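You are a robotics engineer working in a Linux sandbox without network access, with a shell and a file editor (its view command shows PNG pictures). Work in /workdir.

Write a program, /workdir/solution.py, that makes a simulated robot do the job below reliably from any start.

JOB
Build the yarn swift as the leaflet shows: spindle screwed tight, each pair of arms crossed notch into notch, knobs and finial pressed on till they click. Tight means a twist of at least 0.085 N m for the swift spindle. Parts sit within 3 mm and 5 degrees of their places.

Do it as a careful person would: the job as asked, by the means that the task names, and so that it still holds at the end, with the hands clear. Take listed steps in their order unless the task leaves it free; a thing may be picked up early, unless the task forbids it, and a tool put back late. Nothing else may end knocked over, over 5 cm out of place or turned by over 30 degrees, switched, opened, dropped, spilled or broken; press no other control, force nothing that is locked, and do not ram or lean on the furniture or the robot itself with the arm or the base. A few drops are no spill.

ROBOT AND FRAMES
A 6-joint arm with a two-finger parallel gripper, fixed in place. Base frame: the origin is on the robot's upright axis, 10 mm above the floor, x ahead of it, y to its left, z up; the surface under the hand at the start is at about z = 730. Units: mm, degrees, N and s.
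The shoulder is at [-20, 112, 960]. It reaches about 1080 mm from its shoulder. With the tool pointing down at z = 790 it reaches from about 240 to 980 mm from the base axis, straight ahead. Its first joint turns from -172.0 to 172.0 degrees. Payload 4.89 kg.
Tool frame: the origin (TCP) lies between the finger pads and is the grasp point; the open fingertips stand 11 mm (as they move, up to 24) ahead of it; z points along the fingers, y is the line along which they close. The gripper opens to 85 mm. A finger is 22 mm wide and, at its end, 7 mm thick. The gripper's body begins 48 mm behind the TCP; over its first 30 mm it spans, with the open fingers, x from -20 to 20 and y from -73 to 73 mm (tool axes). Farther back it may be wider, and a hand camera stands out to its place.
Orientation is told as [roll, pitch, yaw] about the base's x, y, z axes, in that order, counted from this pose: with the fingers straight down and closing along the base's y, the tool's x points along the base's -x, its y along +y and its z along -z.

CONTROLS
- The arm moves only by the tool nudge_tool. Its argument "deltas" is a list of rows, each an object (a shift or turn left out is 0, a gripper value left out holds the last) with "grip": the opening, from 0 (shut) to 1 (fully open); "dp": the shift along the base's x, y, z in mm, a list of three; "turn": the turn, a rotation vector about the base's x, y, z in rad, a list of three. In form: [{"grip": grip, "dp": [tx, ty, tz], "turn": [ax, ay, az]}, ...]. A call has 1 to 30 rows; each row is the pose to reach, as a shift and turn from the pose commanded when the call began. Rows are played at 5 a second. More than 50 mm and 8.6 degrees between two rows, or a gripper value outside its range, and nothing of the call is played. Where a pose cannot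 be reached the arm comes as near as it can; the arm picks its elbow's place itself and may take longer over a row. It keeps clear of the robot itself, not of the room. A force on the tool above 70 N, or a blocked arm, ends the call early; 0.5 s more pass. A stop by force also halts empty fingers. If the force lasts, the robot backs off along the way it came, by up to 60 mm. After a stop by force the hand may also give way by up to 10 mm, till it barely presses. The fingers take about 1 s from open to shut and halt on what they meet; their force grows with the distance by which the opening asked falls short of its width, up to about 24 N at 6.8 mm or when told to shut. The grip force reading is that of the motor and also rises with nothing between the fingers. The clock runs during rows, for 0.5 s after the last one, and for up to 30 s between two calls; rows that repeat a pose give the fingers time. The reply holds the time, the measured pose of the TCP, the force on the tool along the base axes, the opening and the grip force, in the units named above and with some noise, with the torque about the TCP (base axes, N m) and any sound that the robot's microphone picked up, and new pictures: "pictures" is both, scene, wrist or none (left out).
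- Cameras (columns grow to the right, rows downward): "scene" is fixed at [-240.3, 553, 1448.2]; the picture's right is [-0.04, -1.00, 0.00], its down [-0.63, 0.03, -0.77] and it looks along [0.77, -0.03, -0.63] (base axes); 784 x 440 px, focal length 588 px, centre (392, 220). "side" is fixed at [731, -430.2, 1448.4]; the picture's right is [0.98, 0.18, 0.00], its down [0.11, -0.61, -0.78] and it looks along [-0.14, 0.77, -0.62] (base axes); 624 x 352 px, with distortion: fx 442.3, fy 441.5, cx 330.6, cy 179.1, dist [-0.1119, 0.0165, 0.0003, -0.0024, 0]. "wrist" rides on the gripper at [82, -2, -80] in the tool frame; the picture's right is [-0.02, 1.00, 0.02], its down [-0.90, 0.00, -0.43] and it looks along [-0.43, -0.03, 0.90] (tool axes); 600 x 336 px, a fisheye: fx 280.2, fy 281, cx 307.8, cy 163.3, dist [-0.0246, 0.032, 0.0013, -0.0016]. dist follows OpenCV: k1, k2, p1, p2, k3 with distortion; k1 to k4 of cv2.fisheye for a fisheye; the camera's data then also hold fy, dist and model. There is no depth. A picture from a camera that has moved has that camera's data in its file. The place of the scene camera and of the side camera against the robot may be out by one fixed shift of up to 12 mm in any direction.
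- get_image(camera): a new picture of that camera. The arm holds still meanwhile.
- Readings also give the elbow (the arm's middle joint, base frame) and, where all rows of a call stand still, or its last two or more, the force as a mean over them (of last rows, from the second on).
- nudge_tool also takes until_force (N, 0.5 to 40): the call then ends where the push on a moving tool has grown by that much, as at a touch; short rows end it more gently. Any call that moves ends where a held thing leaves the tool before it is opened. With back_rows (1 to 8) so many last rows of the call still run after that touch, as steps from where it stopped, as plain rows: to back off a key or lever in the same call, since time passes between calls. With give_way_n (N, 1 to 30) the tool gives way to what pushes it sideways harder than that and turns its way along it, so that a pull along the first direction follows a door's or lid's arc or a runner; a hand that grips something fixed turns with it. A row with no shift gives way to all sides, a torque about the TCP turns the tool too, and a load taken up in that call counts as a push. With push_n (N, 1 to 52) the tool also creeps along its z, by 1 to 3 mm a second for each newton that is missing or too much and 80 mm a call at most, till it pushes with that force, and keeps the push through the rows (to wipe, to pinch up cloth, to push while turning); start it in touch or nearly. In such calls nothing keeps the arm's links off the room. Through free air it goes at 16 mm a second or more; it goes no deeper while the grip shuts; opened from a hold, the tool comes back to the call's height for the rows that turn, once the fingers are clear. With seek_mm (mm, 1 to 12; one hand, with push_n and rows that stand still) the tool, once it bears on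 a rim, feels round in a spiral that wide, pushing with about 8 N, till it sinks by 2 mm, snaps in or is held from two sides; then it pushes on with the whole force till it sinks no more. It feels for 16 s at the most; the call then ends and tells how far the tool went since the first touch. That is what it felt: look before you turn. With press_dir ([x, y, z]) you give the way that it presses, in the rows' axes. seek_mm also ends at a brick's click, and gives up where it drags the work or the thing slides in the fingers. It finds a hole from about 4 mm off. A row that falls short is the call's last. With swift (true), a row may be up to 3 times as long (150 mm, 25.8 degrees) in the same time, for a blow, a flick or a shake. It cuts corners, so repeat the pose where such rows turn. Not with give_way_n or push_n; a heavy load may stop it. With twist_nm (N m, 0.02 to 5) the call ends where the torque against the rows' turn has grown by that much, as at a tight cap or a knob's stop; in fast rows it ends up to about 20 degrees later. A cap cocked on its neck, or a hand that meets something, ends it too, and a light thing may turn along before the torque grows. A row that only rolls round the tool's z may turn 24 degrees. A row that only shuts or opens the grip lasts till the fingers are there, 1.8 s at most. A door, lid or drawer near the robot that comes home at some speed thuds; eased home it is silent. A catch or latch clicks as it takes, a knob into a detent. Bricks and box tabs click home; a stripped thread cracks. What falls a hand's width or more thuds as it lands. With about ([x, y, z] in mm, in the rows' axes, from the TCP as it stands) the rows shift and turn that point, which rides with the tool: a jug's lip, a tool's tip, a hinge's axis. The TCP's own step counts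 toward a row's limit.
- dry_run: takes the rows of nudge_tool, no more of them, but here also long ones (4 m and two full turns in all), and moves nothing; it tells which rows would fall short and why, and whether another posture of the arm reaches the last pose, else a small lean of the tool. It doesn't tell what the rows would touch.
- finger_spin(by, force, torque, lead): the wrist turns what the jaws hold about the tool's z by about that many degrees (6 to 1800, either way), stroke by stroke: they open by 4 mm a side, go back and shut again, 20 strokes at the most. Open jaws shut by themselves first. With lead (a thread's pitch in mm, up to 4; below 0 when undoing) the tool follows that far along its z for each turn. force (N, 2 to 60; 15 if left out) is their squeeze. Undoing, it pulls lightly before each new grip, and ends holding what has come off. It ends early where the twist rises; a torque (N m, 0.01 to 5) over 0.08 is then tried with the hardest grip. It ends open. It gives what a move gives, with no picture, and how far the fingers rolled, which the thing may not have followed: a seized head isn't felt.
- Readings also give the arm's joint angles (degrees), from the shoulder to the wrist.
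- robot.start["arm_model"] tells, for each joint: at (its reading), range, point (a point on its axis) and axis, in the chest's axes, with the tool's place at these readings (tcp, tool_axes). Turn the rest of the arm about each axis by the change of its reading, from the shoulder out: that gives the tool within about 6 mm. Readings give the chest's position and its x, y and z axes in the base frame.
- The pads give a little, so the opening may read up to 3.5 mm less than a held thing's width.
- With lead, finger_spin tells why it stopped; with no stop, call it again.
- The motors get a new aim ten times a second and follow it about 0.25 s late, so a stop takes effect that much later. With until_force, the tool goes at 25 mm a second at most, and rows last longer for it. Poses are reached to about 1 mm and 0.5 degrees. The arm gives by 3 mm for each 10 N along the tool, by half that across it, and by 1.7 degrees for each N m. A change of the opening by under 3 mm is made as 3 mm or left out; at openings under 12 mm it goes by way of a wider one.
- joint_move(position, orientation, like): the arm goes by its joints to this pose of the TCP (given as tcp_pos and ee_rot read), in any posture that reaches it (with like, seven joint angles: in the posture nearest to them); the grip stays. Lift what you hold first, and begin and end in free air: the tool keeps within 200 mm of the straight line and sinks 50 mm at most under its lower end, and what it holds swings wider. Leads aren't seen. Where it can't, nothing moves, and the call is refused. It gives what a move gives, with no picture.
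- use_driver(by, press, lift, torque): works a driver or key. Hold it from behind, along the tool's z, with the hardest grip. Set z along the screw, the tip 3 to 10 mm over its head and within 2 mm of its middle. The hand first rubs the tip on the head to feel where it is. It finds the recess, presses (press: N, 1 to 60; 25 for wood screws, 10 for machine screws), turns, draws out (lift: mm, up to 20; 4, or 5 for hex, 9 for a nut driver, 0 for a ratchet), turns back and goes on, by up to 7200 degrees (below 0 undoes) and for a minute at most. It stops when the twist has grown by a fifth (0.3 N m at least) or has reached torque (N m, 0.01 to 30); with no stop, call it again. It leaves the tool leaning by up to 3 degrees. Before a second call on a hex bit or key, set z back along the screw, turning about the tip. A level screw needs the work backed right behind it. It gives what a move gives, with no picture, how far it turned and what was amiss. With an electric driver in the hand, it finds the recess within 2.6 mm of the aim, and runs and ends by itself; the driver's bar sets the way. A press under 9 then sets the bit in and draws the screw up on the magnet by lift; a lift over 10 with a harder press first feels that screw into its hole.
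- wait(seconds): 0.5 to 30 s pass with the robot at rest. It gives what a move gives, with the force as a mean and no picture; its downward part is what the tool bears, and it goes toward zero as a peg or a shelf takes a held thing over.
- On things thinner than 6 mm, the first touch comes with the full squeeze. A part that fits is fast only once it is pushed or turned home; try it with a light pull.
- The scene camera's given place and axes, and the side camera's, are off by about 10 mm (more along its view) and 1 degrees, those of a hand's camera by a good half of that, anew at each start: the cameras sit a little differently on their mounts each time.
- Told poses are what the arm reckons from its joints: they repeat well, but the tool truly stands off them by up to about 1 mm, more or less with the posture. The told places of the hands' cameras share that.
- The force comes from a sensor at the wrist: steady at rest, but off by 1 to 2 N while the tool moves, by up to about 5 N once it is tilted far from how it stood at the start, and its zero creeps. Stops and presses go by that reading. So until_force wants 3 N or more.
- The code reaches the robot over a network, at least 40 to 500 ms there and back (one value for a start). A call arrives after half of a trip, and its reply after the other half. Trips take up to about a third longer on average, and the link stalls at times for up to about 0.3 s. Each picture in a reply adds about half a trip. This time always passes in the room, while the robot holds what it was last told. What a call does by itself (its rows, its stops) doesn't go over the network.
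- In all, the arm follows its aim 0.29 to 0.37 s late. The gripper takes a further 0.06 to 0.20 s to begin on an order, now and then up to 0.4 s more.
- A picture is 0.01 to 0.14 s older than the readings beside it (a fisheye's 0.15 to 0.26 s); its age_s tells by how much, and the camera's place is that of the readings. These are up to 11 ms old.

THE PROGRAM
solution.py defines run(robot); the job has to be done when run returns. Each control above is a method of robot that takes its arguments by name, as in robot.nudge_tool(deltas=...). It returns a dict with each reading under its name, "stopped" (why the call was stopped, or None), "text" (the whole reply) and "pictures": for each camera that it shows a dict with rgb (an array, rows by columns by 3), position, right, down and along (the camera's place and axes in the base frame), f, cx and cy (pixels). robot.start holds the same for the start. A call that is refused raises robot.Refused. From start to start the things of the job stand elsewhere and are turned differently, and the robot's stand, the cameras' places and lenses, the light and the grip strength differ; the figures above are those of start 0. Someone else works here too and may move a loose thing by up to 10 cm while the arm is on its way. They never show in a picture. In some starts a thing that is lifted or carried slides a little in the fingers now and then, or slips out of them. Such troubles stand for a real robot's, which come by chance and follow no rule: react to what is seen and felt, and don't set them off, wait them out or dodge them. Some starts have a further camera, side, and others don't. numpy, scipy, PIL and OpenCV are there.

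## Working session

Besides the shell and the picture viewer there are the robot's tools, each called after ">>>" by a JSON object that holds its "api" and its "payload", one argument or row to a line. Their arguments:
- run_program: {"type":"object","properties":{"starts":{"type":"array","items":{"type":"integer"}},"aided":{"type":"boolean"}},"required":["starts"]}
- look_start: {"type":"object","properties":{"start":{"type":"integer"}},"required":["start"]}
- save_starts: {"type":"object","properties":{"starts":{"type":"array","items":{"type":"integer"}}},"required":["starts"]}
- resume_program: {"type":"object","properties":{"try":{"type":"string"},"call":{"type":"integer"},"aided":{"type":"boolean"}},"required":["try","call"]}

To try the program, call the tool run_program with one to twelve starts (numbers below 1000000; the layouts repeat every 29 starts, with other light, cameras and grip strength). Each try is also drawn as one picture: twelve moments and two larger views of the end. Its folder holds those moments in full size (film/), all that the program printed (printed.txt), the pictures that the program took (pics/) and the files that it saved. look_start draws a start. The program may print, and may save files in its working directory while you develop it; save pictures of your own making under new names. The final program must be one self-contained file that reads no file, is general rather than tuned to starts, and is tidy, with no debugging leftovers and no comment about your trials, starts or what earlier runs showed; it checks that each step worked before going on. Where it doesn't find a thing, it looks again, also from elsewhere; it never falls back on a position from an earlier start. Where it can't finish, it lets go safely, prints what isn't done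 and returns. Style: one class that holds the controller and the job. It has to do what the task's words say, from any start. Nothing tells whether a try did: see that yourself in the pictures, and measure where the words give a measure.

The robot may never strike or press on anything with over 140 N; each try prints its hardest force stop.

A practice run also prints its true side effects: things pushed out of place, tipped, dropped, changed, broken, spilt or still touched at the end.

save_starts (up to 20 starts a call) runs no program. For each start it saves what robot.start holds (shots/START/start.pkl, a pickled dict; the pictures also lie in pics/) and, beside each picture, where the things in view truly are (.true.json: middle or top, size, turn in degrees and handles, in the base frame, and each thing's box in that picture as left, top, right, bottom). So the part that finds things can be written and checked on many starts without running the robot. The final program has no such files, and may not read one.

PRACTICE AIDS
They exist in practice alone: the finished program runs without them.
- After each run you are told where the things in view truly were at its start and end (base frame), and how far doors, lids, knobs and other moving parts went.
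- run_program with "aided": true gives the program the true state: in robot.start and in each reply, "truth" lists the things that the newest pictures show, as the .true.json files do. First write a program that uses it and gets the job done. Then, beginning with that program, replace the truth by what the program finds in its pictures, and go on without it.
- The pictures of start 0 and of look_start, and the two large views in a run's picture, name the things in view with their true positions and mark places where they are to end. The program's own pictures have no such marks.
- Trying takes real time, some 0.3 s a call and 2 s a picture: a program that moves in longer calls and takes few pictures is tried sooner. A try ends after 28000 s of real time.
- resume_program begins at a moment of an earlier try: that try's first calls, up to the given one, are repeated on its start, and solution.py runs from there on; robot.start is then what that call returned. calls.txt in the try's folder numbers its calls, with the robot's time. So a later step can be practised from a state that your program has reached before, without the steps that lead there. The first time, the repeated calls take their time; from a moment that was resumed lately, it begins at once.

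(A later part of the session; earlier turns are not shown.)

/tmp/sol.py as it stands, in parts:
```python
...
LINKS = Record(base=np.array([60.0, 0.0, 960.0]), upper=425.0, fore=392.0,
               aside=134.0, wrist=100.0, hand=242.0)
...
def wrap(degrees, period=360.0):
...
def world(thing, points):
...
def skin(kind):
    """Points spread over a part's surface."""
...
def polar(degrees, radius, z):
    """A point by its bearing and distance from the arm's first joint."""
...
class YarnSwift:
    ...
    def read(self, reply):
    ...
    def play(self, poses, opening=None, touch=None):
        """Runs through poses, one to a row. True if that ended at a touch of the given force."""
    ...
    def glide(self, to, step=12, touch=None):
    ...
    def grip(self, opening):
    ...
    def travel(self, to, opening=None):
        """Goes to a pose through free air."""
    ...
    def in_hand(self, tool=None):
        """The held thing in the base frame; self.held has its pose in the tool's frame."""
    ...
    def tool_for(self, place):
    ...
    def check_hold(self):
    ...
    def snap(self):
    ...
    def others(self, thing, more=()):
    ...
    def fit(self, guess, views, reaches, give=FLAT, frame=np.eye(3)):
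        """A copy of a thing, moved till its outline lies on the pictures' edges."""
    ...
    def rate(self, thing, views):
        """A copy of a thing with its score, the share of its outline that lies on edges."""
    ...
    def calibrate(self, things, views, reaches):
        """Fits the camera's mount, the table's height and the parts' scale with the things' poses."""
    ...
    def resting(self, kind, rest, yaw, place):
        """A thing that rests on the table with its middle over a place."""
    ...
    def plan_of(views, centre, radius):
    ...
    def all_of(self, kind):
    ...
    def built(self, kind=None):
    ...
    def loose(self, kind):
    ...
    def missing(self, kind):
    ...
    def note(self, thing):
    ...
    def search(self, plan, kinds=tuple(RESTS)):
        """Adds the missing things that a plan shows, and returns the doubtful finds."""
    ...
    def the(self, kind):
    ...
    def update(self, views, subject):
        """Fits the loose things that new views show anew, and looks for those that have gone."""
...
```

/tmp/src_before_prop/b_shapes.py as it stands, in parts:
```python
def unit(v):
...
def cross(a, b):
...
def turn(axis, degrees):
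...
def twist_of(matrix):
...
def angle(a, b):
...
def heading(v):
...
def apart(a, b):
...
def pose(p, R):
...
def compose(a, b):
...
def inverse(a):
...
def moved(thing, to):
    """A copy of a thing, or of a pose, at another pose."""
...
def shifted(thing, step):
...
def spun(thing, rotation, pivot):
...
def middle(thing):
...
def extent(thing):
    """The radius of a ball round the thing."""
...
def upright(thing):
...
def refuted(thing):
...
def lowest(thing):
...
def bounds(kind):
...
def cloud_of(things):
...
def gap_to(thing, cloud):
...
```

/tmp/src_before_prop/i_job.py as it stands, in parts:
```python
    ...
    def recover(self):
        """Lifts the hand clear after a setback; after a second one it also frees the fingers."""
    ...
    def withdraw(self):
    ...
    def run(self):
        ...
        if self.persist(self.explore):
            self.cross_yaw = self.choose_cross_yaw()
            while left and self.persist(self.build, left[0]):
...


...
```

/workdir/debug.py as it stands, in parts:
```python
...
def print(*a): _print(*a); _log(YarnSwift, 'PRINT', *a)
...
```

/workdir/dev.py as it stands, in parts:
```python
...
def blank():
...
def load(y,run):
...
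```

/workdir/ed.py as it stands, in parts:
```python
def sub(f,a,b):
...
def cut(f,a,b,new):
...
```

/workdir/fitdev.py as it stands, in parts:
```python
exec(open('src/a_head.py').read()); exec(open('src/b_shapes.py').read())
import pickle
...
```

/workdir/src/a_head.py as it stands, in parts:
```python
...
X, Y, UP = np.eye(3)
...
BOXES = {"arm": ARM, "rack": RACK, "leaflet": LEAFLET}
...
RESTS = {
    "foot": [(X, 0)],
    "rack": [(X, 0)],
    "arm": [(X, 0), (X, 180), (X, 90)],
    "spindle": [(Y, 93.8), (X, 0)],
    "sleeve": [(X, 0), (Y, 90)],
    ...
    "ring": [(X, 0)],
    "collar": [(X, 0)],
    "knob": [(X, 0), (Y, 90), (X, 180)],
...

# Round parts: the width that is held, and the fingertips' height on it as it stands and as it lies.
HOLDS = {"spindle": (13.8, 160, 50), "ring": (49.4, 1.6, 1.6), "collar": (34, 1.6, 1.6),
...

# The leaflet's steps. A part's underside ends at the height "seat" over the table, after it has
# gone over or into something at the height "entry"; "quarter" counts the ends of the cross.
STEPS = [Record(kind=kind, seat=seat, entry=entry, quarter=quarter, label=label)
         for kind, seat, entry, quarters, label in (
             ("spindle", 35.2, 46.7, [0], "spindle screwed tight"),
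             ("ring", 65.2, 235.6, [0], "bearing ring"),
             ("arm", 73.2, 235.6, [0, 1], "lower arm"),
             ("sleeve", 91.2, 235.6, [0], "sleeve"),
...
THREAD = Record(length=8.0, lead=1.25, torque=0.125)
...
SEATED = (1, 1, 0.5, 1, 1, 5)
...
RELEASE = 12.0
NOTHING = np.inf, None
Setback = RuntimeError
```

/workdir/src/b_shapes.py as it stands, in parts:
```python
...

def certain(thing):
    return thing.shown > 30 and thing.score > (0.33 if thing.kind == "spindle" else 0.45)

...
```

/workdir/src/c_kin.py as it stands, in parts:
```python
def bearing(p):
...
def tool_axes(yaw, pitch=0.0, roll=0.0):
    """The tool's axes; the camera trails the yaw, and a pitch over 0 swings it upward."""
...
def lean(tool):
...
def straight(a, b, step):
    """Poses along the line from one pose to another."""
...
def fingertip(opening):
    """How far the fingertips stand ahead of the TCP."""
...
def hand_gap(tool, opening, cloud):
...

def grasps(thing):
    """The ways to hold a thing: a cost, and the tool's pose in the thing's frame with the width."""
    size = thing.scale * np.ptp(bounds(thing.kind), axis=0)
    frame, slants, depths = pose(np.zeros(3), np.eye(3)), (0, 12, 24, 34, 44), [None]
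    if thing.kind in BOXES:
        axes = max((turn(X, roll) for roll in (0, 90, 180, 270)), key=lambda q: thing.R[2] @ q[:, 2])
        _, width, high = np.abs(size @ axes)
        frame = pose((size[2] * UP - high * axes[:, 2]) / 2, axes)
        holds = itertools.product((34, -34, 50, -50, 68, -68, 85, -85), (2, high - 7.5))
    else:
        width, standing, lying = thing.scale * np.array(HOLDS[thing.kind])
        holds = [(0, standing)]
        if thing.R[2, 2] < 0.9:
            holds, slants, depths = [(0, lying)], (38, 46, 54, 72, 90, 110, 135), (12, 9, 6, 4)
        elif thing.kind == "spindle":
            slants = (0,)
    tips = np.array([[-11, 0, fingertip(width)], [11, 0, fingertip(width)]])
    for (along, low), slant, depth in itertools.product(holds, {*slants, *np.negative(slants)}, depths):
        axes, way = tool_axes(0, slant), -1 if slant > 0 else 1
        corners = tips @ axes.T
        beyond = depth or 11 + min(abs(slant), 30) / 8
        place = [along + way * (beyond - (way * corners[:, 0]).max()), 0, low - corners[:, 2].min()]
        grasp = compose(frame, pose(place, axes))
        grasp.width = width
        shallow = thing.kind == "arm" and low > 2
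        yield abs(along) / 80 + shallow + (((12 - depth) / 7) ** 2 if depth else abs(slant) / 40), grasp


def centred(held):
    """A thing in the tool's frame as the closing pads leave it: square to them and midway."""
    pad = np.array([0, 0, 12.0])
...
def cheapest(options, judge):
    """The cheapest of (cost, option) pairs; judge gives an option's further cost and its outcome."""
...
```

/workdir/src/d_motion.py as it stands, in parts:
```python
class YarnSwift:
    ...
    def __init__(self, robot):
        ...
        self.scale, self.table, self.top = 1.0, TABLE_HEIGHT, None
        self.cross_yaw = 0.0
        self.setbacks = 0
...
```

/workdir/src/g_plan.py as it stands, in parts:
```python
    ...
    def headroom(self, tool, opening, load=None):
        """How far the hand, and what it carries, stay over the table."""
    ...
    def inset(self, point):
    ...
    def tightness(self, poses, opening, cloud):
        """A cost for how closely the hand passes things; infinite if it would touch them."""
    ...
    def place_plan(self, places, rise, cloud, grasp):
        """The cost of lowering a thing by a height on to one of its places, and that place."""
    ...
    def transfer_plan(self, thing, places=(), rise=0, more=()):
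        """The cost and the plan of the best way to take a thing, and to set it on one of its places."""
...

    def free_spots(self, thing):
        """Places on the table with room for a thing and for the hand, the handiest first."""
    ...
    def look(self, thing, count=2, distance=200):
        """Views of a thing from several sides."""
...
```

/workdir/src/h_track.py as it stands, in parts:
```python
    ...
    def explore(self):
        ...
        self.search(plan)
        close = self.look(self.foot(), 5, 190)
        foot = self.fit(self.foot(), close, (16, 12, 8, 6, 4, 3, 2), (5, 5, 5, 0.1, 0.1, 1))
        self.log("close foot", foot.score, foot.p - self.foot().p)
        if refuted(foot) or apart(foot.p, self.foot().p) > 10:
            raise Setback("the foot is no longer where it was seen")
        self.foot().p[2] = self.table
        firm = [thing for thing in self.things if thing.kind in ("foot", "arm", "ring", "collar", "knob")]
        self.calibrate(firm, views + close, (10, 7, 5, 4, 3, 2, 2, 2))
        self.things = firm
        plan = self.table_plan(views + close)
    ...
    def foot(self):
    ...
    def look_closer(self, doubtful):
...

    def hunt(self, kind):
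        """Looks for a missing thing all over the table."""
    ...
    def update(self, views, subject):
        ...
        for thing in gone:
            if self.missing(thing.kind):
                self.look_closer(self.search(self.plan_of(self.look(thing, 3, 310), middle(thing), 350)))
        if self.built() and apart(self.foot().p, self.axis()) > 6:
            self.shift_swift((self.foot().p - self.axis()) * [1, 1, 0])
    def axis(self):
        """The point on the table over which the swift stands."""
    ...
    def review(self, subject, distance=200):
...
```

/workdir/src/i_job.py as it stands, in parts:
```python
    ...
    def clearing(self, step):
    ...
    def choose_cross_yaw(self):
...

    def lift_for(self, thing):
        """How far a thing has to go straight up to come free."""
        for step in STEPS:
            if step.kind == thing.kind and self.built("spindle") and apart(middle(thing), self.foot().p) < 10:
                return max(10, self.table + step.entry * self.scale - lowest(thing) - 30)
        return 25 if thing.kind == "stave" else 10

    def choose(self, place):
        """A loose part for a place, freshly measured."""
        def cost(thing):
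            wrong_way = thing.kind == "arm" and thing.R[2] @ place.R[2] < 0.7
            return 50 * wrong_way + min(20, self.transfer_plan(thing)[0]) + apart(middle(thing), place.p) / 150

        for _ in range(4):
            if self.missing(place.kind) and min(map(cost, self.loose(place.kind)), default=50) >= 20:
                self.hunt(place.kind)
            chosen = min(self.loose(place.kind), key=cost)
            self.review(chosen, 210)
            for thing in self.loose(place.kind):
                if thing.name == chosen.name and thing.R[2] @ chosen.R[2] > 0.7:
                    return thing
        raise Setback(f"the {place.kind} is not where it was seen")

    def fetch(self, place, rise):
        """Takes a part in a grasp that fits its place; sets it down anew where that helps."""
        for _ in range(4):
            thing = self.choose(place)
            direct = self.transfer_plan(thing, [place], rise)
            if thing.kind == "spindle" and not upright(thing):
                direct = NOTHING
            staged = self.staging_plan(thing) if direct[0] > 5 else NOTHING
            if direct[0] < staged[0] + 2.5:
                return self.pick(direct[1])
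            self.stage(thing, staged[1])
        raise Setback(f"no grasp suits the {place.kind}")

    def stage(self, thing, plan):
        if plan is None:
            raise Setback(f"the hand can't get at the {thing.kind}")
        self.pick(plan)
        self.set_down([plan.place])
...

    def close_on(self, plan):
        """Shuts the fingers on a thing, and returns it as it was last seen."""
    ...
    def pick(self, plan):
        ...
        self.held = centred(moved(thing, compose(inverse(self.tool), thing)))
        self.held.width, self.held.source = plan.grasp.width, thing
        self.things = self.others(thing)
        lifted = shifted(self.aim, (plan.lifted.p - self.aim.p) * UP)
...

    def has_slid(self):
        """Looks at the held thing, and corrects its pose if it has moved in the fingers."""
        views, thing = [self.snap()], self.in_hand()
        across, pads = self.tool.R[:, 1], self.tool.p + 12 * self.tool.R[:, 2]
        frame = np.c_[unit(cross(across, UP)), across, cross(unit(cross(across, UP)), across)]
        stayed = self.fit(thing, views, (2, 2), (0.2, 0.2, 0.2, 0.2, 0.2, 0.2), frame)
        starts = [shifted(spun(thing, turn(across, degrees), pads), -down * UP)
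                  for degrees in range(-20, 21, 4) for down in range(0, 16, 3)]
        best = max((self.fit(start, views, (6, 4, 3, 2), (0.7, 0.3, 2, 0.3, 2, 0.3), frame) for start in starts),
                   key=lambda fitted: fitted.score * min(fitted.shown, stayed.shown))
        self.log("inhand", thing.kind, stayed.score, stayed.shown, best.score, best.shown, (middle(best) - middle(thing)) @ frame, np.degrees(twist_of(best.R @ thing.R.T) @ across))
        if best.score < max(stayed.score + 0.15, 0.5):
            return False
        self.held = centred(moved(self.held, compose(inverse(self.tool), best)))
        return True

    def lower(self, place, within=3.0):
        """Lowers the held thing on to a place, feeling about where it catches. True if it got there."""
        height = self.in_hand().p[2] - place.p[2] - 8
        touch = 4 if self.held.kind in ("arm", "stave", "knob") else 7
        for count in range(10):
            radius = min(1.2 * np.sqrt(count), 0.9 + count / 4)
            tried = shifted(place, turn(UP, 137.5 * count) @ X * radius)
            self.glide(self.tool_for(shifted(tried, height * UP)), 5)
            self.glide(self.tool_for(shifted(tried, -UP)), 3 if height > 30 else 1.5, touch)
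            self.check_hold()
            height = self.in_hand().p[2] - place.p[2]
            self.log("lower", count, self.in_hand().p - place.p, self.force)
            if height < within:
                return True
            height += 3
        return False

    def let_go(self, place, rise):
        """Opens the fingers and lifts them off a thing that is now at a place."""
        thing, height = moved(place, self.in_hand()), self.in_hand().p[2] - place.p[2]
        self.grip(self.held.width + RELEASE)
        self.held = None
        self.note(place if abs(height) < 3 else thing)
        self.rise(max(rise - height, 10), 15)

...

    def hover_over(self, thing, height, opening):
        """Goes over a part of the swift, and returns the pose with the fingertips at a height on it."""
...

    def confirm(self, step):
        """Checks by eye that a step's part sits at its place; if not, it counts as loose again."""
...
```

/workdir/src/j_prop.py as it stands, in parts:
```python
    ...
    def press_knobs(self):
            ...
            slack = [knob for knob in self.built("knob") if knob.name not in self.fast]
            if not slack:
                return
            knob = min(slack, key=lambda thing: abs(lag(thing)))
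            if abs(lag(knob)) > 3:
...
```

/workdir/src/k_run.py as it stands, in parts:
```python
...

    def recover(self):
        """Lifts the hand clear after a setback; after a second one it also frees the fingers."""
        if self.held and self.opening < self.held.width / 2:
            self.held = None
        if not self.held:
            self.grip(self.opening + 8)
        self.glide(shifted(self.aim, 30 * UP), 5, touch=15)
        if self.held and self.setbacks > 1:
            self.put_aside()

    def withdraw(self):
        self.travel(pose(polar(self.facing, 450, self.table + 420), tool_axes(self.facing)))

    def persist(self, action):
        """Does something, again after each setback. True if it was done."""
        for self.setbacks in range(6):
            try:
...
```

```bash
cd /workdir && cp -r src /tmp/src_run023 && python3 - <<'EOF'
from ed import *
# holds
cut('src/a_head.py','# Round parts: the width','# The leaflet','''# Round parts: the width that is held, the fingertips' height on it as it stands, and their heights as it lies.
HOLDS = {"spindle": (13.8, 160, 50, 75, 100), "sleeve": (26.4, 81, 42, 70, 18), "stave": (14.8, 90, 62, 90, 30),
         "ring": (49.4, 1.6, 1.6), "collar": (34, 1.6, 1.6), "knob": (18.6, 2.2, 2.2), "finial": (28, 2, 2)}

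''')
sub('src/a_head.py','''    "collar": [(X, 0)],''','''    "collar": [(X, 0), (Y, 90)],''')
cut('src/c_kin.py','def grasps(thing):','def centred(held):','''def grasps(thing):
    """The ways to hold a thing: a cost, and the tool's pose in the thing's frame with the width."""
    size = thing.scale * np.ptp(bounds(thing.kind), axis=0)
    frame, slants, depths = pose(np.zeros(3), np.eye(3)), (0, 12, 24, 34, 44), [None]
    if thing.kind in BOXES:
        axes = max((turn(X, roll) for roll in (0, 90, 180, 270)), key=lambda q: thing.R[2] @ q[:, 2])
        _, width, high = np.abs(size @ axes)
        frame = pose((size[2] * UP - high * axes[:, 2]) / 2, axes)
        holds = [(far / 80 + shallow, way * far, low) for far in (34, 50, 68, 85) for way in (1, -1)
                 for shallow, low in enumerate((2, high - 7.5))]
    else:
        width, standing, *lying = thing.scale * np.array(HOLDS[thing.kind])
        holds = [(0, 0, standing)]
        if thing.R[2, 2] < 0.9:
            holds = [(0.7 * rank, 0, low) for rank, low in enumerate(lying)]
            slants, depths = (38, 46, 54, 72, 90, 110, 135), (12, 9, 6, 4)
        elif thing.kind == "spindle":
            slants = (0,)
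    tips = np.array([[-11, 0, fingertip(width)], [11, 0, fingertip(width)]])
    for (cost, along, low), slant, depth in itertools.product(holds, {*slants, *np.negative(slants)}, depths):
        axes, way = tool_axes(0, slant), -1 if slant > 0 else 1
        corners = tips @ axes.T
        beyond = depth or 11 + min(abs(slant), 30) / 8
        place = [along + way * (beyond - (way * corners[:, 0]).max()), 0, low - corners[:, 2].min()]
        grasp = compose(frame, pose(place, axes))
        grasp.width = width
        yield cost + (((12 - depth) / 7) ** 2 if depth else abs(slant) / 40), grasp


''')
sub('src/a_head.py' if False else 'src/b_shapes.py','''def certain(thing):''','''def best_of(fits):
    best = max(fits, key=merit, default=None)
    if best is None:
        raise Setback("the pictures show nothing of the shape that is looked for")
    return best


def certain(thing):''')
import re
for f in ('f_find','h_track','i_job'):
    s=open(f'src/{f}.py').read()
    s=re.sub(r'max\((\w+), key=merit\)',r'best_of(\1)',s)
    s=re.sub(r'max\(\((self\.fit\(start.*for start in starts)\), key=merit\)',r'best_of(\1)',s)
    open(f'src/{f}.py','w').write(s)
# explore
cut('src/h_track.py','        close = self.look(self.foot(), 5, 190)','        self.things = firm','''        close = self.look(self.foot(), 5, 190)
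        self.foot().p[2] = self.table
        firm = [thing for thing in self.things if thing.kind in ("foot", "arm", "ring", "collar", "knob")]
        self.calibrate(firm, views + close, (12, 10, 7, 5, 4, 3, 2, 2, 2))
        self.log("close foot", self.rate(self.foot(), close).score)
        if not certain(self.rate(self.foot(), close)):
            raise Setback("the foot is no longer where it was seen")
''')
sub('src/h_track.py','''            if self.missing(thing.kind):
                self.look_closer(self.search(self.plan_of(self.look(thing, 3, 310), middle(thing), 350)))
''','''            self.look_round(thing)
''')
sub('src/h_track.py','''    def hunt(self, kind):''','''    def look_round(self, thing):
        """Looks for a missing thing near the place where it last was."""
        if self.missing(thing.kind):
            self.look_closer(self.search(self.plan_of(self.look(thing, 3, 310), middle(thing), 350)))

    def hunt(self, kind):''')
# job
cut('src/i_job.py','    def lift_for(self, thing):','    def close_on(self, plan):','''    def lift_for(self, thing):
        """How far a thing has to go straight up to come free."""
        for step in STEPS:
            if step.kind == thing.kind and self.built("spindle") and apart(middle(thing), self.axis()) < 10:
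                return max(10, self.table + step.entry * self.scale - lowest(thing))
        return 25 if thing.kind == "stave" else 10

    def choose(self, place):
        """A loose part for a place, freshly measured."""
        def cost(thing):
            wrong_way = (thing.kind == "arm") * (1 - thing.R[2] @ place.R[2])
            return 30 * wrong_way + min(20, self.transfer_plan(thing)[0]) + apart(middle(thing), place.p) / 150

        for _ in range(4):
            if self.missing(place.kind) and min(map(cost, self.loose(place.kind)), default=50) >= 20:
                self.hunt(place.kind)
            chosen = min(self.loose(place.kind), key=cost)
            self.review(chosen, 210)
            for thing in self.loose(place.kind):
                if thing.name == chosen.name and thing.R[2] @ chosen.R[2] > 0.7:
                    return thing
        raise Setback(f"the {place.kind} is not where it was seen")

    def fetch(self, place, rise):
        """Takes a part in a grasp that fits its place; sets it down anew where that helps."""
        for _ in range(5):
            thing = self.choose(place)
            direct = self.transfer_plan(thing, [place], rise)
            if thing.kind == "spindle" and not upright(thing):
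                direct = NOTHING
            staged = self.staging_plan(thing) if direct[0] > 5 else NOTHING
            if direct[0] < staged[0] + 2.5:
                return self.pick(direct[1])
            self.stage(thing, staged[1])
        raise Setback(f"no grasp suits the {place.kind}")

    def stage(self, thing, plan):
        if plan is None:
            return self.shove(thing)
        self.pick(plan)
        self.set_down([plan.place])

    def staging_plan(self, thing):
        """A plan to move a thing to a free spot, upright if that can be done."""
        for places in self.stagings(thing):
            found = self.transfer_plan(thing, places, 30)
            if found[1]:
                return found
        return NOTHING

    def stagings(self, thing):
        """Lists of free places for a thing, the more useful way of resting first.

        An arm that lies on its side is let go aslant, so that it drops on the face that it needs.
        """
        if thing.kind == "arm":
            roll = 90 * round(heading(thing.R[2, :0:-1]) / 90)
            notches_up = sum(arm.R[2, 2] > 0.7 for arm in self.all_of("arm"))
            if roll % 180:
                roll *= 0.5 if notches_up < 2 else 1.5
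            ways = [((X, roll), range(0, 360 if roll % 180 else 180, 30))]
        else:
            ways = [((X, 0), [0])] * (thing.kind != "stave")
            ways += [(rest, (110, -110)) for rest in RESTS[thing.kind] if rest[0] is Y]
        spots = self.free_spots(thing)[:9:4]
        for rest, yaws in ways:
            yield [moved(thing, self.resting(thing.kind, rest, bearing(spot) + yaw, spot))
                   for spot in spots for yaw in yaws]

    def shove(self, thing):
        """Pushes a thing that the fingers can't get round toward free room."""
        path = self.shove_plan(thing)
        if path is None:
            raise Setback(f"the hand can't get at the {thing.kind}")
        above, start, end, _ = path
        self.travel(above, 0.0)
        self.play(straight(above, start, 5) + straight(start, end, 5), touch=8)
        self.note(shifted(thing, (self.tool.p - start.p) * [0.85, 0.85, 0]))
        self.glide(shifted(self.aim, above.p - start.p))

''')
sub('src/g_plan.py','''    def free_spots(self, thing):''','''    def shove_plan(self, thing):
        """The corners of a path on which the shut fingers push a thing to where it can be taken."""
        cloud, own = cloud_of(self.others(thing)), cloud_of([thing])

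        def judge_tool(way, tool):
            while hand_gap(tool, 0, own) < 6:
                tool = shifted(tool, -3 * way)
            back, end = -60 * tool.R[:, 2], shifted(tool, 56 * way)
            path = [shifted(tool, back), tool, end, shifted(end, back)]
            poses = [to for a, b in zip(path, path[1:]) for to in straight(a, b, 12)]
            if hand_gap(path[0], 0, own) < 6:
                return NOTHING
            return max(map(strain, path)) + self.tightness(poses, 0, cloud), path

        def judge(way):
            tools = [pose(middle(thing) - fingertip(0) * axes[:, 2], axes) for yaw in range(0, 360, 90)
                     for pitch in (0, -25, -50) for axes in [tool_axes(heading(way) + yaw, pitch)]]
            tools = [(lean(tool) / 50, shifted(tool, (2.5 - self.headroom(tool, 0)) * UP)) for tool in tools]
            cost, path = cheapest(tools, partial(judge_tool, way))
            return (cost + min(20, self.transfer_plan(shifted(thing, 50 * way))[0]), path) if path else NOTHING

        ways = []
        for way in (turn(UP, heading(thing.R[:, 2] + thing.R[:, 0]) + yaw) @ X for yaw in range(0, 360, 45)):
            gap = min(gap_to(shifted(thing, far * way), cloud) for far in (12, 25, 37, 50))
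            if self.inset(middle(thing) + 50 * way) > min(90, self.inset(middle(thing))):
                ways.append((3 * max(-gap, 0), way))
        return cheapest(ways, judge)[1]

    def free_spots(self, thing):''')
sub('src/i_job.py','''        self.held.width, self.held.source = plan.grasp.width, thing
''','''        self.held.width = plan.grasp.width
''')
cut('src/i_job.py','    def has_slid(self):','    def hover_over(','''    def has_slid(self):
        """Looks at the held thing, and corrects its pose if it has moved in the fingers."""
        def support(fitted):
            change = np.linalg.norm(middle(fitted) - middle(thing)) + angle(fitted.R[:, 2], thing.R[:, 2])
            return fitted.score * min(fitted.shown, stayed.shown) - 0.25 * change

        views, thing = [self.snap()], self.in_hand()
        across, pads = self.tool.R[:, 1], self.tool.p + 16 * self.tool.R[:, 2]
        frame = np.c_[unit(cross(across, UP)), across, cross(unit(cross(across, UP)), across)]
        stayed = self.fit(thing, views, (2, 2), (0.2, 0.2, 0.2, 0.2, 0.2, 0.2), frame)
        pivot, swing_range = (middle(thing), 56) if extent(thing) < 45 else (pads, 24)
        starts = [shifted(spun(thing, turn(across, degrees), pivot), -down * UP)
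                  for degrees in range(-swing_range, swing_range + 1, 4) for down in range(0, 16, 3)]
        best = max((self.fit(start, views, (6, 4, 3, 2), (0.7, 0.3, 2, 0.3, 2, 0.3), frame) for start in starts),
                   key=support)
        self.log("inhand", thing.kind, stayed.score, stayed.shown, best.score, best.shown, (middle(best) - middle(thing)) @ frame, np.degrees(twist_of(best.R @ thing.R.T) @ across))
        if best.score < max(stayed.score + 0.15, 0.5):
            return False
        self.held = centred(moved(self.held, compose(inverse(self.tool), best)))
        return True

    def descend(self, place, beyond=1.0):
        """Lowers the held thing toward a place till it touches, and returns its height over that place."""
        step = 3 if self.in_hand().p[2] > place.p[2] + 30 else 1.5
        touch = 4 if self.held.kind in ("arm", "stave", "knob") else 7
        self.glide(self.tool_for(shifted(place, -beyond * UP)), step, touch)
        self.check_hold()
        self.log("descend", self.in_hand().p - place.p, self.force)
        return self.in_hand().p[2] - place.p[2]

    def rub(self):
        """Slides the held thing to and fro under a light push, so that it finds its way in."""
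        self.play([shifted(self.aim, [2.2 * np.sin(1.1 * row), 2.2 * np.sin(0.8 * row), -1.5])
                   for row in range(29)] + [self.aim])
        self.log("rubbed", self.tool.p - self.aim.p, self.force)

    def lower(self, place, within=3.0):
        """Lowers the held thing on to a place, feeling about where it catches. True if it got there."""
        height = self.in_hand().p[2] - place.p[2] - 11
        for count, radius in enumerate((0, 1.2, 1.2, 2.5, 2.5, 3.5)):
            tried = shifted(place, turn(UP, 150 * count) @ X * radius)
            self.glide(self.tool_for(shifted(tried, (height + 3) * UP)), 5)
            before, height = np.inf, self.descend(tried)
            while within <= height < before - 2:
                self.rub()
                before, height = height, self.descend(tried)
            if height < within:
                return True
        return False

    def let_go(self, place, rise):
        """Opens the fingers and lifts them off a thing that is now at a place."""
        thing, height = moved(place, self.in_hand()), self.in_hand().p[2] - place.p[2]
        self.grip(self.held.width + RELEASE)
        self.held = None
        self.note(thing if height > 3 and place.step else place)
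        self.rise(max(rise - height, 10), 15)

    def set_down(self, places):
        place = self.carry(places, 30 + 10 * (self.held.kind == "stave"))
        self.descend(place, 10)
        self.let_go(place, 30)

    def put_aside(self):
        """Sets the held thing down on a free spot of the table; at worst just as it hangs in the hand."""
        grasp = moved(self.held, inverse(self.held))
        for places in self.stagings(self.in_hand()):
            if self.place_plan(places, 40, cloud_of(self.things), grasp)[1]:
                return self.set_down(places)
        hanging = [self.in_hand(pose(spot, tool_axes(bearing(spot)))) for spot in self.free_spots(self.in_hand())]
        self.set_down([shifted(thing, (1 - self.headroom(self.tool_for(thing), grasp.width, self.held)) * UP)
                       for thing in hanging[:9]])

    def screw(self, spindle, bottom):
        """Turns the spindle, which is between the fingers, till it is tight with the tool at a height."""
        for _ in range(8):
            stopped = self.read(self.robot.finger_spin(by=1800, force=20, torque=THREAD.torque, lead=THREAD.lead))
            tight, height = "rose to the torque" in str(stopped), self.tool.p[2] - bottom
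            self.log("spin", height, stopped)
            if tight and height > THREAD.length - 3:
                self.read(self.robot.finger_spin(by=-200, force=24, lead=-THREAD.lead))
            elif tight or height < -8:
                break
        self.aim = self.tool
        self.grip(45)
        self.rise(60)
        if tight:
            self.fast.add(spindle.name)

    def tighten(self, spindle):
        plan = self.transfer_plan(spindle)[1]
        if plan:
            self.close_on(plan)
            self.screw(spindle, self.tool.p[2])
        if spindle.name not in self.fast:
            raise Setback("the spindle did not come tight")

''')
cut('src/i_job.py','    def confirm(self, step):',None,'''    def sighting(self, step):
        """Looks at a step's place, and returns the best fit of its part there or a little higher."""
        views = self.review(self.seat(step), 190)
        seat = self.seat(step)
        thing = self.part_of(step) or seat
        starts = [thing] + [shifted(moved(thing, seat), height * UP) for height in (0, 4.5, 9, 14, 18)]
        return best_of(self.fit(start, views, (5, 4, 3, 2), (1.5, 1.5, 3, 2, 2, 2)) for start in starts)

    def confirm(self, step):
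        """Checks by eye that a step's part sits at its place; if not, it counts as loose again."""
        seen, seat = self.sighting(step), self.seat(step)
        off, tilt = np.linalg.norm(seen.p - seat.p), angle(seen.R[:, 2], seat.R[:, 2])
        self.log("confirm", seen.score, seen.shown, seen.p - seat.p, tilt)
        if not refuted(seen) and off < 3 + 1.5 * (step.kind in ("knob", "finial")) and tilt < 5:
            return
        self.things = self.others(seen)
        if certain(seen):
            seen.step = None
            self.note(seen)
        raise Setback(f"the {step.kind} is not at its place")

    def build(self, step):
        """Does one step of the leaflet. A part that has slipped out may have dropped on to its place."""
        if step.kind == "spindle" and not self.part_of(step):
            self.review(self.foot(), 170)
        if (self.setbacks or step.kind in ("stave", "knob")) and not self.part_of(step):
            seen = self.sighting(step)
            self.log("sighting", seen.score, seen.shown)
            if self.missing(step.kind) and certain(seen) and seen.score > 0.62:
                self.note(seen)
        if not self.part_of(step):
            if not self.held:
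                self.fetch(self.seat(step), self.clearing(step))
            self.mount_part(step)
        self.confirm(step)
        part = self.part_of(step)
        if step.kind == "spindle" and part.name not in self.fast:
            self.tighten(part)
        if step.kind == "finial":
            self.press(part)

    def mount_part(self, step):
        rise = self.clearing(step)
        seat = self.carry([self.seat(step)], rise)
        if refuted(self.fit(self.foot(), [self.view], (3, 2), SEATED)):
            raise Setback("the foot is no longer where it was seen")
        if step.kind == "spindle":
            if not self.lower(shifted(seat, THREAD.length * self.scale * UP), 2):
                raise Setback("the spindle did not go on to the stud")
            bottom, self.held = self.tool_for(seat).p[2], None
            self.note(seat)
            return self.screw(seat, bottom)
        if not self.lower(seat) and self.in_hand().p[2] - seat.p[2] > rise - 27:
            raise Setback(f"the {step.kind} did not go on")
        self.let_go(seat, rise)
''')
sub('src/j_prop.py','''            if not slack:
                return
''','''            if not slack:
                return self.turn_cage(45)
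''')
cut('src/k_run.py','    def recover(self):','    def withdraw','''    def recover(self):
        """Lifts the hand clear after a setback; after a second one it also frees the fingers."""
        lost = self.held if self.held and self.opening < self.held.width / 2 else None
        if lost or not self.held:
            self.held = None
            self.grip(self.opening + 8)
        self.glide(shifted(self.aim, 30 * UP), 5, touch=15)
        if lost:
            self.look_round(self.resting(lost.kind, RESTS[lost.kind][0], 0, self.tool.p))
        elif self.held and self.setbacks > 1:
            self.put_aside()

''')
sub('src/k_run.py','in range(6)','in range(8)')
EOF
grep -n "key=merit\|best_of" src/*.py | cut -c1-150; python3 mk.py
```

```text
src/b_shapes.py:99:def best_of(fits):
src/b_shapes.py:100:    best = max(fits, key=merit, default=None)
src/f_find.py:31:            found.append(self.fit(best_of(slid), views, (4, 3, 2)))
src/f_find.py:32:        return best_of(found)
src/f_find.py:40:        foot = best_of(found)
src/f_find.py:56:        best = best_of(self.fit(start, views, (6, 5, 4, 3, 2, 2)) for start in starts)
src/f_find.py:94:            for thing in sorted(found, key=merit, reverse=True):
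src/f_find.py:98:        return sorted(doubtful, key=merit, reverse=True)
src/h_track.py:138:        best = best_of(fits)
src/i_job.py:318:        return best_of(self.fit(start, views, (5, 4, 3, 2), (1.5, 1.5, 3, 2, 2, 2)) for start in starts)
2054 lines
```

```bash
cd /workdir && python3 - <<'EOF'
from ed import *
sub('src/i_job.py','''        for _ in range(8):
            stopped = self.read(self.robot.finger_spin''','''        for count in range(9):
            stopped = self.read(self.robot.finger_spin''')
sub('src/i_job.py','if tight and height > THREAD.length - 3:','if tight and height > THREAD.length - 3 and count < 3:')
sub('src/i_job.py','''        """Turns the spindle, which is between the fingers, till it is tight with the tool at a height."""''',
'''        """Turns the spindle between the fingers tight; back first, if it jams with the tool still high."""''')
sub('src/j_prop.py','return self.turn_cage(45)','return self.turn_cage(wrap(self.roomy_yaw - self.cross_yaw, 90))')
sub('src/k_run.py','self.cross_yaw = self.choose_cross_yaw()','self.cross_yaw = self.roomy_yaw = self.choose_cross_yaw()')
sub('src/d_motion.py','self.cross_yaw = 0.0','self.cross_yaw = self.roomy_yaw = 0.0')
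EOF
cat > t5.py <<'EOF'
# offline planning rehearsal (no physics, perfect vision)
from t7 import *
def ghost(y,out):
    y.log=lambda *a:0; y.sounds=[]; y.rack_home=None; y.setbacks=0
    if not isinstance(getattr(y,'fast',None),set): y.fast=set()
    y.force=np.zeros(3); y.robot=Record(Refused=KeyError)
    cam=compose(inverse(y.view.tool),y.view)
    def play(poses,opening=None,touch=None):
        y.aim=y.tool=poses[-1]
        if opening is not None: y.opening=opening or y.width
        return False
    def snap():
        v=moved(y.view,compose(y.tool,cam)); v.tool=y.tool; y.view=v; return v
    def rate(t,*a):
        t=moved(t,t); t.score=.8; t.shown=100; return t
    co=y.close_on
    def close_on(p):
        y.width=p.grasp.width
        out.append('%s:%d/%d%s'%(p.thing.kind[:2],lean(p.hover),lean(compose(getattr(p,'place',p.thing),p.grasp)),'' if p.opening-p.grasp.width>17 else 'g%.0f'%((p.opening-p.grasp.width)/2)))
        t=co(p); y.width=0; return t
    def press(t):
        q=y.hover_over(t,bounds(t.kind)[1,2],0.); out.append('P%d'%lean(q)); y.fast.add(t.name); y.rise(25)
    def descend(place,beyond=1): y.glide(y.tool_for(place)); return 0
    def screw(s,b): y.fast.add(s.name); y.grip(45); y.rise(60)
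    sr=y.slide_rack
    def slide_rack(g):
        a=y.the('rack'); sr(g); b=y.the('rack'); out.append('slid%d/%d'%(apart(a.p,b.p),angle(a.R[:,0],b.R[:,0])))
    dr=y.drag
    def drag(poses,follow):
        worst=max(map(strain,poses))
        if worst>1.2: out.append('strain%.1f'%worst)
        dr(poses,follow)
    sh=y.shove
    def shove(t): out.append('SHOVE'); sh(t)
    y.width=0
    vars(y).update(play=play,snap=snap,rate=rate,fit=rate,update=lambda*a:0,gauge=lambda*a:0,settle=lambda*a:0,has_slid=lambda:False,close_on=close_on,press=press,descend=descend,screw=screw,slide_rack=slide_rack,drag=drag,shove=shove)
def layout(st):
    if isinstance(st,str):
        L,S=pickle.load(open(f'/workdir/runs/{st}/log.pkl','rb')); c=min(S); y=state(st,c); y.view=views(st,c-3,c)[-1]; return y
    y=blank(); y.things,y.mount,y.scale,y.table,y.top=pickle.load(open(f'/tmp/all{st}.pkl','rb')); y.calibrated=True; V=load(y,f'009_start{st}'); y.names=itertools.count(10000)
    for t in y.things: t.step=None
    y.facing=bearing(V[2].tool.p); y.view=V[-1]; y.aim=y.tool
    if y.missing('finial'): y.note(y.resting('finial',(Y,90),0,polar(y.facing+35,700,0)))
    return y
if __name__=='__main__':
  for st in sys.argv[1:]:
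    y=layout(int(st) if st.isdigit() else st); out=[]; ghost(y,out); t0=time.time()
    y.cross_yaw=y.roomy_yaw=y.choose_cross_yaw(); out.append('r%d yaw %d (%ds)'%(apart(y.foot().p,LINKS.base),y.cross_yaw-bearing(y.foot().p),time.time()-t0))
    try:
        for s in STEPS:
            if s.kind=='collar':
                pickle.dump({k:v for k,v in vars(y).items() if not callable(v) and k not in('names','robot')},open(f'/tmp/pre{st}.pkl','wb'))
                out.append('|'); y.press_knobs(); y.clear_prop(); out.append('|')
            y.build(s)
        y.withdraw()
    except Setback as e: out.append('FAIL '+str(e)); topview(y,f'/tmp/fail{st}.png')
    print(st,round(time.time()-t0),*out,flush=True)
EOF
export OMP_NUM_THREADS=1 OPENBLAS_NUM_THREADS=1; (timeout 570 python3 t5.py 1 2 3 5 6 10 > /tmp/o1 2>&1 &  timeout 570 python3 t5.py 13 14 16 18 19 22 020_start11 > /tmp/o2 2>&1; wait); cat /tmp/o1 /tmp/o2
```

```text
1 26 r748 yaw -36 (9s) sp:3/3 sp:47/46 sp:0/0 ri:33/34 ar:0/0 ar:0/0 sl:0/0 st:0/0 st:0/0 st:0/0 st:0/0 ar:0/0 ar:0/0 kn:0/0 kn:0/0 kn:11/12 kn:0/0 | co:0/0 fi:44/46 ra:0/0 slid67/28 P0 P0 P0 P0 ra:0/0 slid67/28 fi:0/0 | co:0/0 fi:0/0 P0
2 33 r832 yaw 0 (7s) sp:47/46 sp:0/0 ri:34/34 ar:0/0 ar:0/0 sl:11/12 st:23/24 st:0/0 st:12/12 st:0/0 ar:0/0g4 ar:0/0 kn:24/24 kn:0/0 kn:0/0 kn:0/0 | co:33/34 fi:0/0 fi:44/46 ra:12/12 slid80/7 P0 P0 P0 P0 ra:12/12 slid80/7 fi:12/12 | co:12/11 fi:0/0 P0
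3 41 r598 yaw -27 (5s) sp:39/54 sp:0/0 ri:33/34 ar:0/0g4 ar:0/0 sl:0/0 st:0/0 st:0/0 st:0/0 st:0/0 ar:0/0 ar:23/24 kn:11/12 kn:12/12 kn:0/0 kn:0/0 | co:12/12 fi:37/54g4 ra:0/0 slid175/0 P0 P0 P0 P0 ra:0/0 slid175/0 fi:0/0 | co:0/0 fi:0/0 P0
5 29 r498 yaw 0 (10s) sp:39/54 sp:0/0 ri:33/34 ar:0/0 ar:0/0 sl:0/0 st:0/0 st:0/0 st:0/0 st:0/0 ar:0/0 ar:0/0 kn:23/24 kn:11/11 kn:0/0 kn:0/0 | co:24/24 fi:43/46 ra:11/12 slid2/8 P0 P0 P0 P0 ra:11/12 slid2/8 fi:12/12 | co:24/24 fi:12/11 P0
6 28 r681 yaw -27 (11s) sp:39/54 sp:0/0 ri:33/34 ar:0/0 ar:0/0 sl:0/0 st:0/0 st:0/0 st:0/0 st:0/0 ar:0/0 ar:0/0 kn:11/12 kn:0/0 kn:0/0 kn:11/11 | co:0/0 fi:51/38 ra:0/0 slid43/25 P0 P0 P0 P0 ra:0/0 slid43/25 fi:0/0 | co:0/0 fi:0/0 P0
10 30 r670 yaw -9 (7s) sp:47/46 sp:0/0 ri:34/34 ar:0/0 ar:0/0 sl:0/0 st:0/0 st:0/0 st:0/0 st:0/0 ar:0/0 ar:0/0 kn:12/12 kn:0/0 kn:12/12 kn:12/12 | co:11/12 fi:12/0g2 fi:44/46 ra:12/12 slid55/24 P0 P0 P0 P0 ra:12/12 slid55/24 fi:0/0 | co:12/12 fi:0/0 P0
13 28 r785 yaw -27 (1s) sp:1/3 sp:47/46 sp:0/0 ri:33/34 ar:0/0 ar:0/0 sl:11/12 st:12/11 st:0/0 st:0/0 st:11/12 ar:0/0 ar:0/0 kn:12/11 kn:0/0 kn:12/12 kn:0/0 | co:12/12 fi:44/46 ra:23/23 slid42/66 P0 P0 P0 P0 ra:23/23 slid42/66 fi:0/0 | co:12/12 fi:0/0 P0
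14 28 r636 yaw 18 (8s) sp:49/46 sp:0/0 ri:33/34 ar:0/0 ar:0/0 sl:0/0 st:0/0 st:0/0 st:0/0 st:0/0 ar:0/0 ar:0/0 kn:11/12 kn:24/24 kn:12/12 kn:0/0 | co:0/0 fi:19/20 fi:44/46 ra:0/0 slid37/32 P0 P0 P0 P0 ra:0/0 slid37/32 fi:0/0 | co:0/0 fi:0/0 P0
16 34 r656 yaw -9 (2s) sp:41/54 sp:0/0 ri:33/34 ar:0/0 ar:0/0 sl:0/0 st:0/0 st:0/0 st:0/0 st:0/0 ar:12/11 ar:0/0 kn:0/0 kn:12/12 kn:0/0 kn:24/24 | co:0/0 fi:37/54 ra:12/11 slid37/37 P0 P0 P0 P0 ra:12/11 slid37/37 fi:0/0 | co:0/0 fi:0/0 P0
18 26 r724 yaw 18 (2s) sp:47/46 sp:0/0 ri:33/34 ar:0/0 ar:0/0 sl:0/0 st:0/0 st:0/0 st:0/0 st:0/0 ar:0/0 ar:0/0 kn:0/0 kn:0/0 kn:0/0 kn:0/0 | co:0/0 fi:0/0 fi:44/46 ra:0/0 slid143/20 P0 P0 P0 P0 ra:0/0 slid143/20 fi:0/0 | co:0/0 fi:0/0 P0
19 36 r672 yaw -36 (11s) sp:41/54 sp:0/0 ri:33/34 ar:0/0 ar:0/0 sl:0/0 st:0/0 st:0/0 st:0/0 st:0/0 ar:0/0 ar:0/0 kn:11/12 kn:34/34 kn:0/0 kn:12/12 | co:12/12 fi:44/46 ra:0/0 slid32/27 P0 P0 P0 P0 ra:0/0 slid32/27 fi:12/12 | co:12/11 fi:0/0 P0
22 23 r798 yaw -27 (5s) sp:39/54 sp:0/0 ri:33/34 ar:0/0g4 ar:0/0 sl:11/12 st:11/12 st:0/0 st:0/0 st:0/0 ar:0/0 ar:0/0 kn:24/24 kn:0/0 kn:12/12 kn:0/0 | co:11/12 fi:0/0 fi:44/46 ra:0/0 slid51/9 P0 P0 P0 P0 ra:0/0 slid51/9 fi:12/12 | co:12/12 fi:0/0 P0
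/workdir/t5.py:52: DeprecationWarning: Pickle, copy, and deepcopy support will be removed from itertools in Python 3.14.
  pickle.dump({k:v for k,v in vars(y).items() if not callable(v) and k not in('names','robot')},open(f'/tmp/pre{st}.pkl','wb'))
020_start11 66 r667 yaw 26 (22s) sp:48/46 sp:0/0 ri:33/34 ar:0/0 ar:0/0 sl:0/0 st:0/0 st:0/0 st:0/0 st:0/0 ar:0/0 ar:0/0 kn:23/24 kn:24/24 kn:24/24 kn:33/34 | co:12/12 fi:0/0 fi:45/46 ra:0/0 slid55/62 P0 P0 P0 P0 ra:0/0 slid55/62 fi:0/0 | co:0/0 fi:0/0 P0
```

```bash
cd /workdir && sed -i '/pickle.dump({k:v/d' t5.py && cat > t9.py <<'EOF'
# planning after random drops
from t5 import *
rng=np.random.default_rng(int(sys.argv[1]))
def true_gap(t,y):
    from scipy.spatial import cKDTree
    return cKDTree(cloud_of(y.others(t)).T).query(world(t,skin(t.kind)))[0].min()
for st in sys.argv[2:]:
    y=layout(int(st)); out=[]; ghost(y,out); t0=time.time()
    y.cross_yaw=y.roomy_yaw=y.choose_cross_yaw(); res=[]
    for k,s in enumerate(STEPS):
        keep=(list(y.things),y.aim,y.opening)
        t=y.choose(y.seat(s)); rests=RESTS[t.kind]
        rest=next((r for r in rests if r[0] is Y),rests[0]) if rng.random()<.8 else rests[rng.integers(len(rests))]
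        if t.kind=='collar' and rng.random()<.7: rest=rests[0]
        if t.kind=='arm': rest=(X,90)
        for _ in range(200):
            yaw=rng.uniform(0,360) if t.kind!='arm' else heading(t.R[:,0])+rng.normal()*5
            d=moved(t,y.resting(t.kind,rest,yaw,middle(t)+rng.normal(size=3)*30))
            if true_gap(d,y)>5.5: break
        way=turn(UP,yaw+90*rng.choice([-1,1]))@X
        for _ in range(int(rng.uniform(20,100))*(t.kind!='arm')):
            e=shifted(d,2*way)
            if true_gap(e,y)<3 or y.inset(middle(e))<20: break
            d=e
        y.note(d); del out[:]; t1=time.time()
        topview(y,'/tmp/last.png',[d])
        try: y.build(s); res.append('+'.join(out)+('(%ds)'%(time.time()-t1))*(time.time()-t1>15))
        except Setback as e:
            res.append('\n  FAIL %d %s %s %s r%d (%ds)\n'%(k,t.kind,e,out,apart(middle(d),LINKS.base),time.time()-t1)); y.things,y.aim,y.opening=keep; y.tool=y.aim; y.held=None
            y.things=list(y.things); y.note(d); topview(y,f'/tmp/fail{st}_{k}.png',[d]); y.things=keep[0]; y.build(s)
    print(st,round(time.time()-t0),*res,flush=True)
EOF
export OMP_NUM_THREADS=1 OPENBLAS_NUM_THREADS=1; (timeout 570 python3 t9.py 1 1 2 3 5 6 10 > /tmp/o1 2>&1 &  timeout 570 python3 t9.py 2 13 14 16 18 19 22 > /tmp/o2 2>&1; wait); cat /tmp/o1 /tmp/o2
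```

```text
Traceback (most recent call last):
  File "/workdir/t9.py", line 27, in <module>
    try: y.build(s); res.append('+'.join(out)+('(%ds)'%(time.time()-t1))*(time.time()-t1>15))
         ~~~~~~~^^^
  File "/tmp/sol.py", line 1750, in build
    self.fetch(self.seat(step), self.clearing(step))
    ~~~~~~~~~~^^^^^^^^^^^^^^^^^^^^^^^^^^^^^^^^^^^^^^
  File "/tmp/sol.py", line 1502, in fetch
    raise Setback(f"no grasp suits the {place.kind}")
RuntimeError: no grasp suits the arm

During handling of the above exception, another exception occurred:

Traceback (most recent call last):
  File "/workdir/t9.py", line 30, in <module>
    y.things=list(y.things); y.note(d); topview(y,f'/tmp/fail{st}_{k}.png',[d]); y.things=keep[0]; y.build(s)
                                                                                                   ~~~~~~~^^^
  File "/tmp/sol.py", line 1750, in build
    self.fetch(self.seat(step), self.clearing(step))
    ~~~~~~~~~~^^^^^^^^^^^^^^^^^^^^^^^^^^^^^^^^^^^^^^
  File "/tmp/sol.py", line 1502, in fetch
    raise Setback(f"no grasp suits the {place.kind}")
RuntimeError: no grasp suits the arm
Traceback (most recent call last):
  File "/workdir/t9.py", line 27, in <module>
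    try: y.build(s); res.append('+'.join(out)+('(%ds)'%(time.time()-t1))*(time.time()-t1>15))
         ~~~~~~~^^^
  File "/tmp/sol.py", line 1750, in build
    self.fetch(self.seat(step), self.clearing(step))
    ~~~~~~~~~~^^^^^^^^^^^^^^^^^^^^^^^^^^^^^^^^^^^^^^
  File "/tmp/sol.py", line 1501, in fetch
    self.stage(thing, staged[1])
    ~~~~~~~~~~^^^^^^^^^^^^^^^^^^
  File "/tmp/sol.py", line 1506, in stage
    return self.shove(thing)
           ~~~~~~~~~~^^^^^^^
  File "/workdir/t5.py", line 34, in shove
    def shove(t): out.append('SHOVE'); sh(t)
                                       ~~^^^
  File "/tmp/sol.py", line 1541, in shove
    raise Setback(f"the hand can't get at the {thing.kind}")
RuntimeError: the hand can't get at the stave

During handling of the above exception, another exception occurred:

Traceback (most recent call last):
  File "/workdir/t9.py", line 30, in <module>
    y.things=list(y.things); y.note(d); topview(y,f'/tmp/fail{st}_{k}.png',[d]); y.things=keep[0]; y.build(s)
                                                                                                   ~~~~~~~^^^
  File "/tmp/sol.py", line 1750, in build
    self.fetch(self.seat(step), self.clearing(step))
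    ~~~~~~~~~~^^^^^^^^^^^^^^^^^^^^^^^^^^^^^^^^^^^^^^
  File "/tmp/sol.py", line 1501, in fetch
    self.stage(thing, staged[1])
    ~~~~~~~~~~^^^^^^^^^^^^^^^^^^
  File "/tmp/sol.py", line 1506, in stage
    return self.shove(thing)
           ~~~~~~~~~~^^^^^^^
  File "/workdir/t5.py", line 34, in shove
    def shove(t): out.append('SHOVE'); sh(t)
                                       ~~^^^
  File "/tmp/sol.py", line 1541, in shove
    raise Setback(f"the hand can't get at the {thing.kind}")
RuntimeError: the hand can't get at the stave
```

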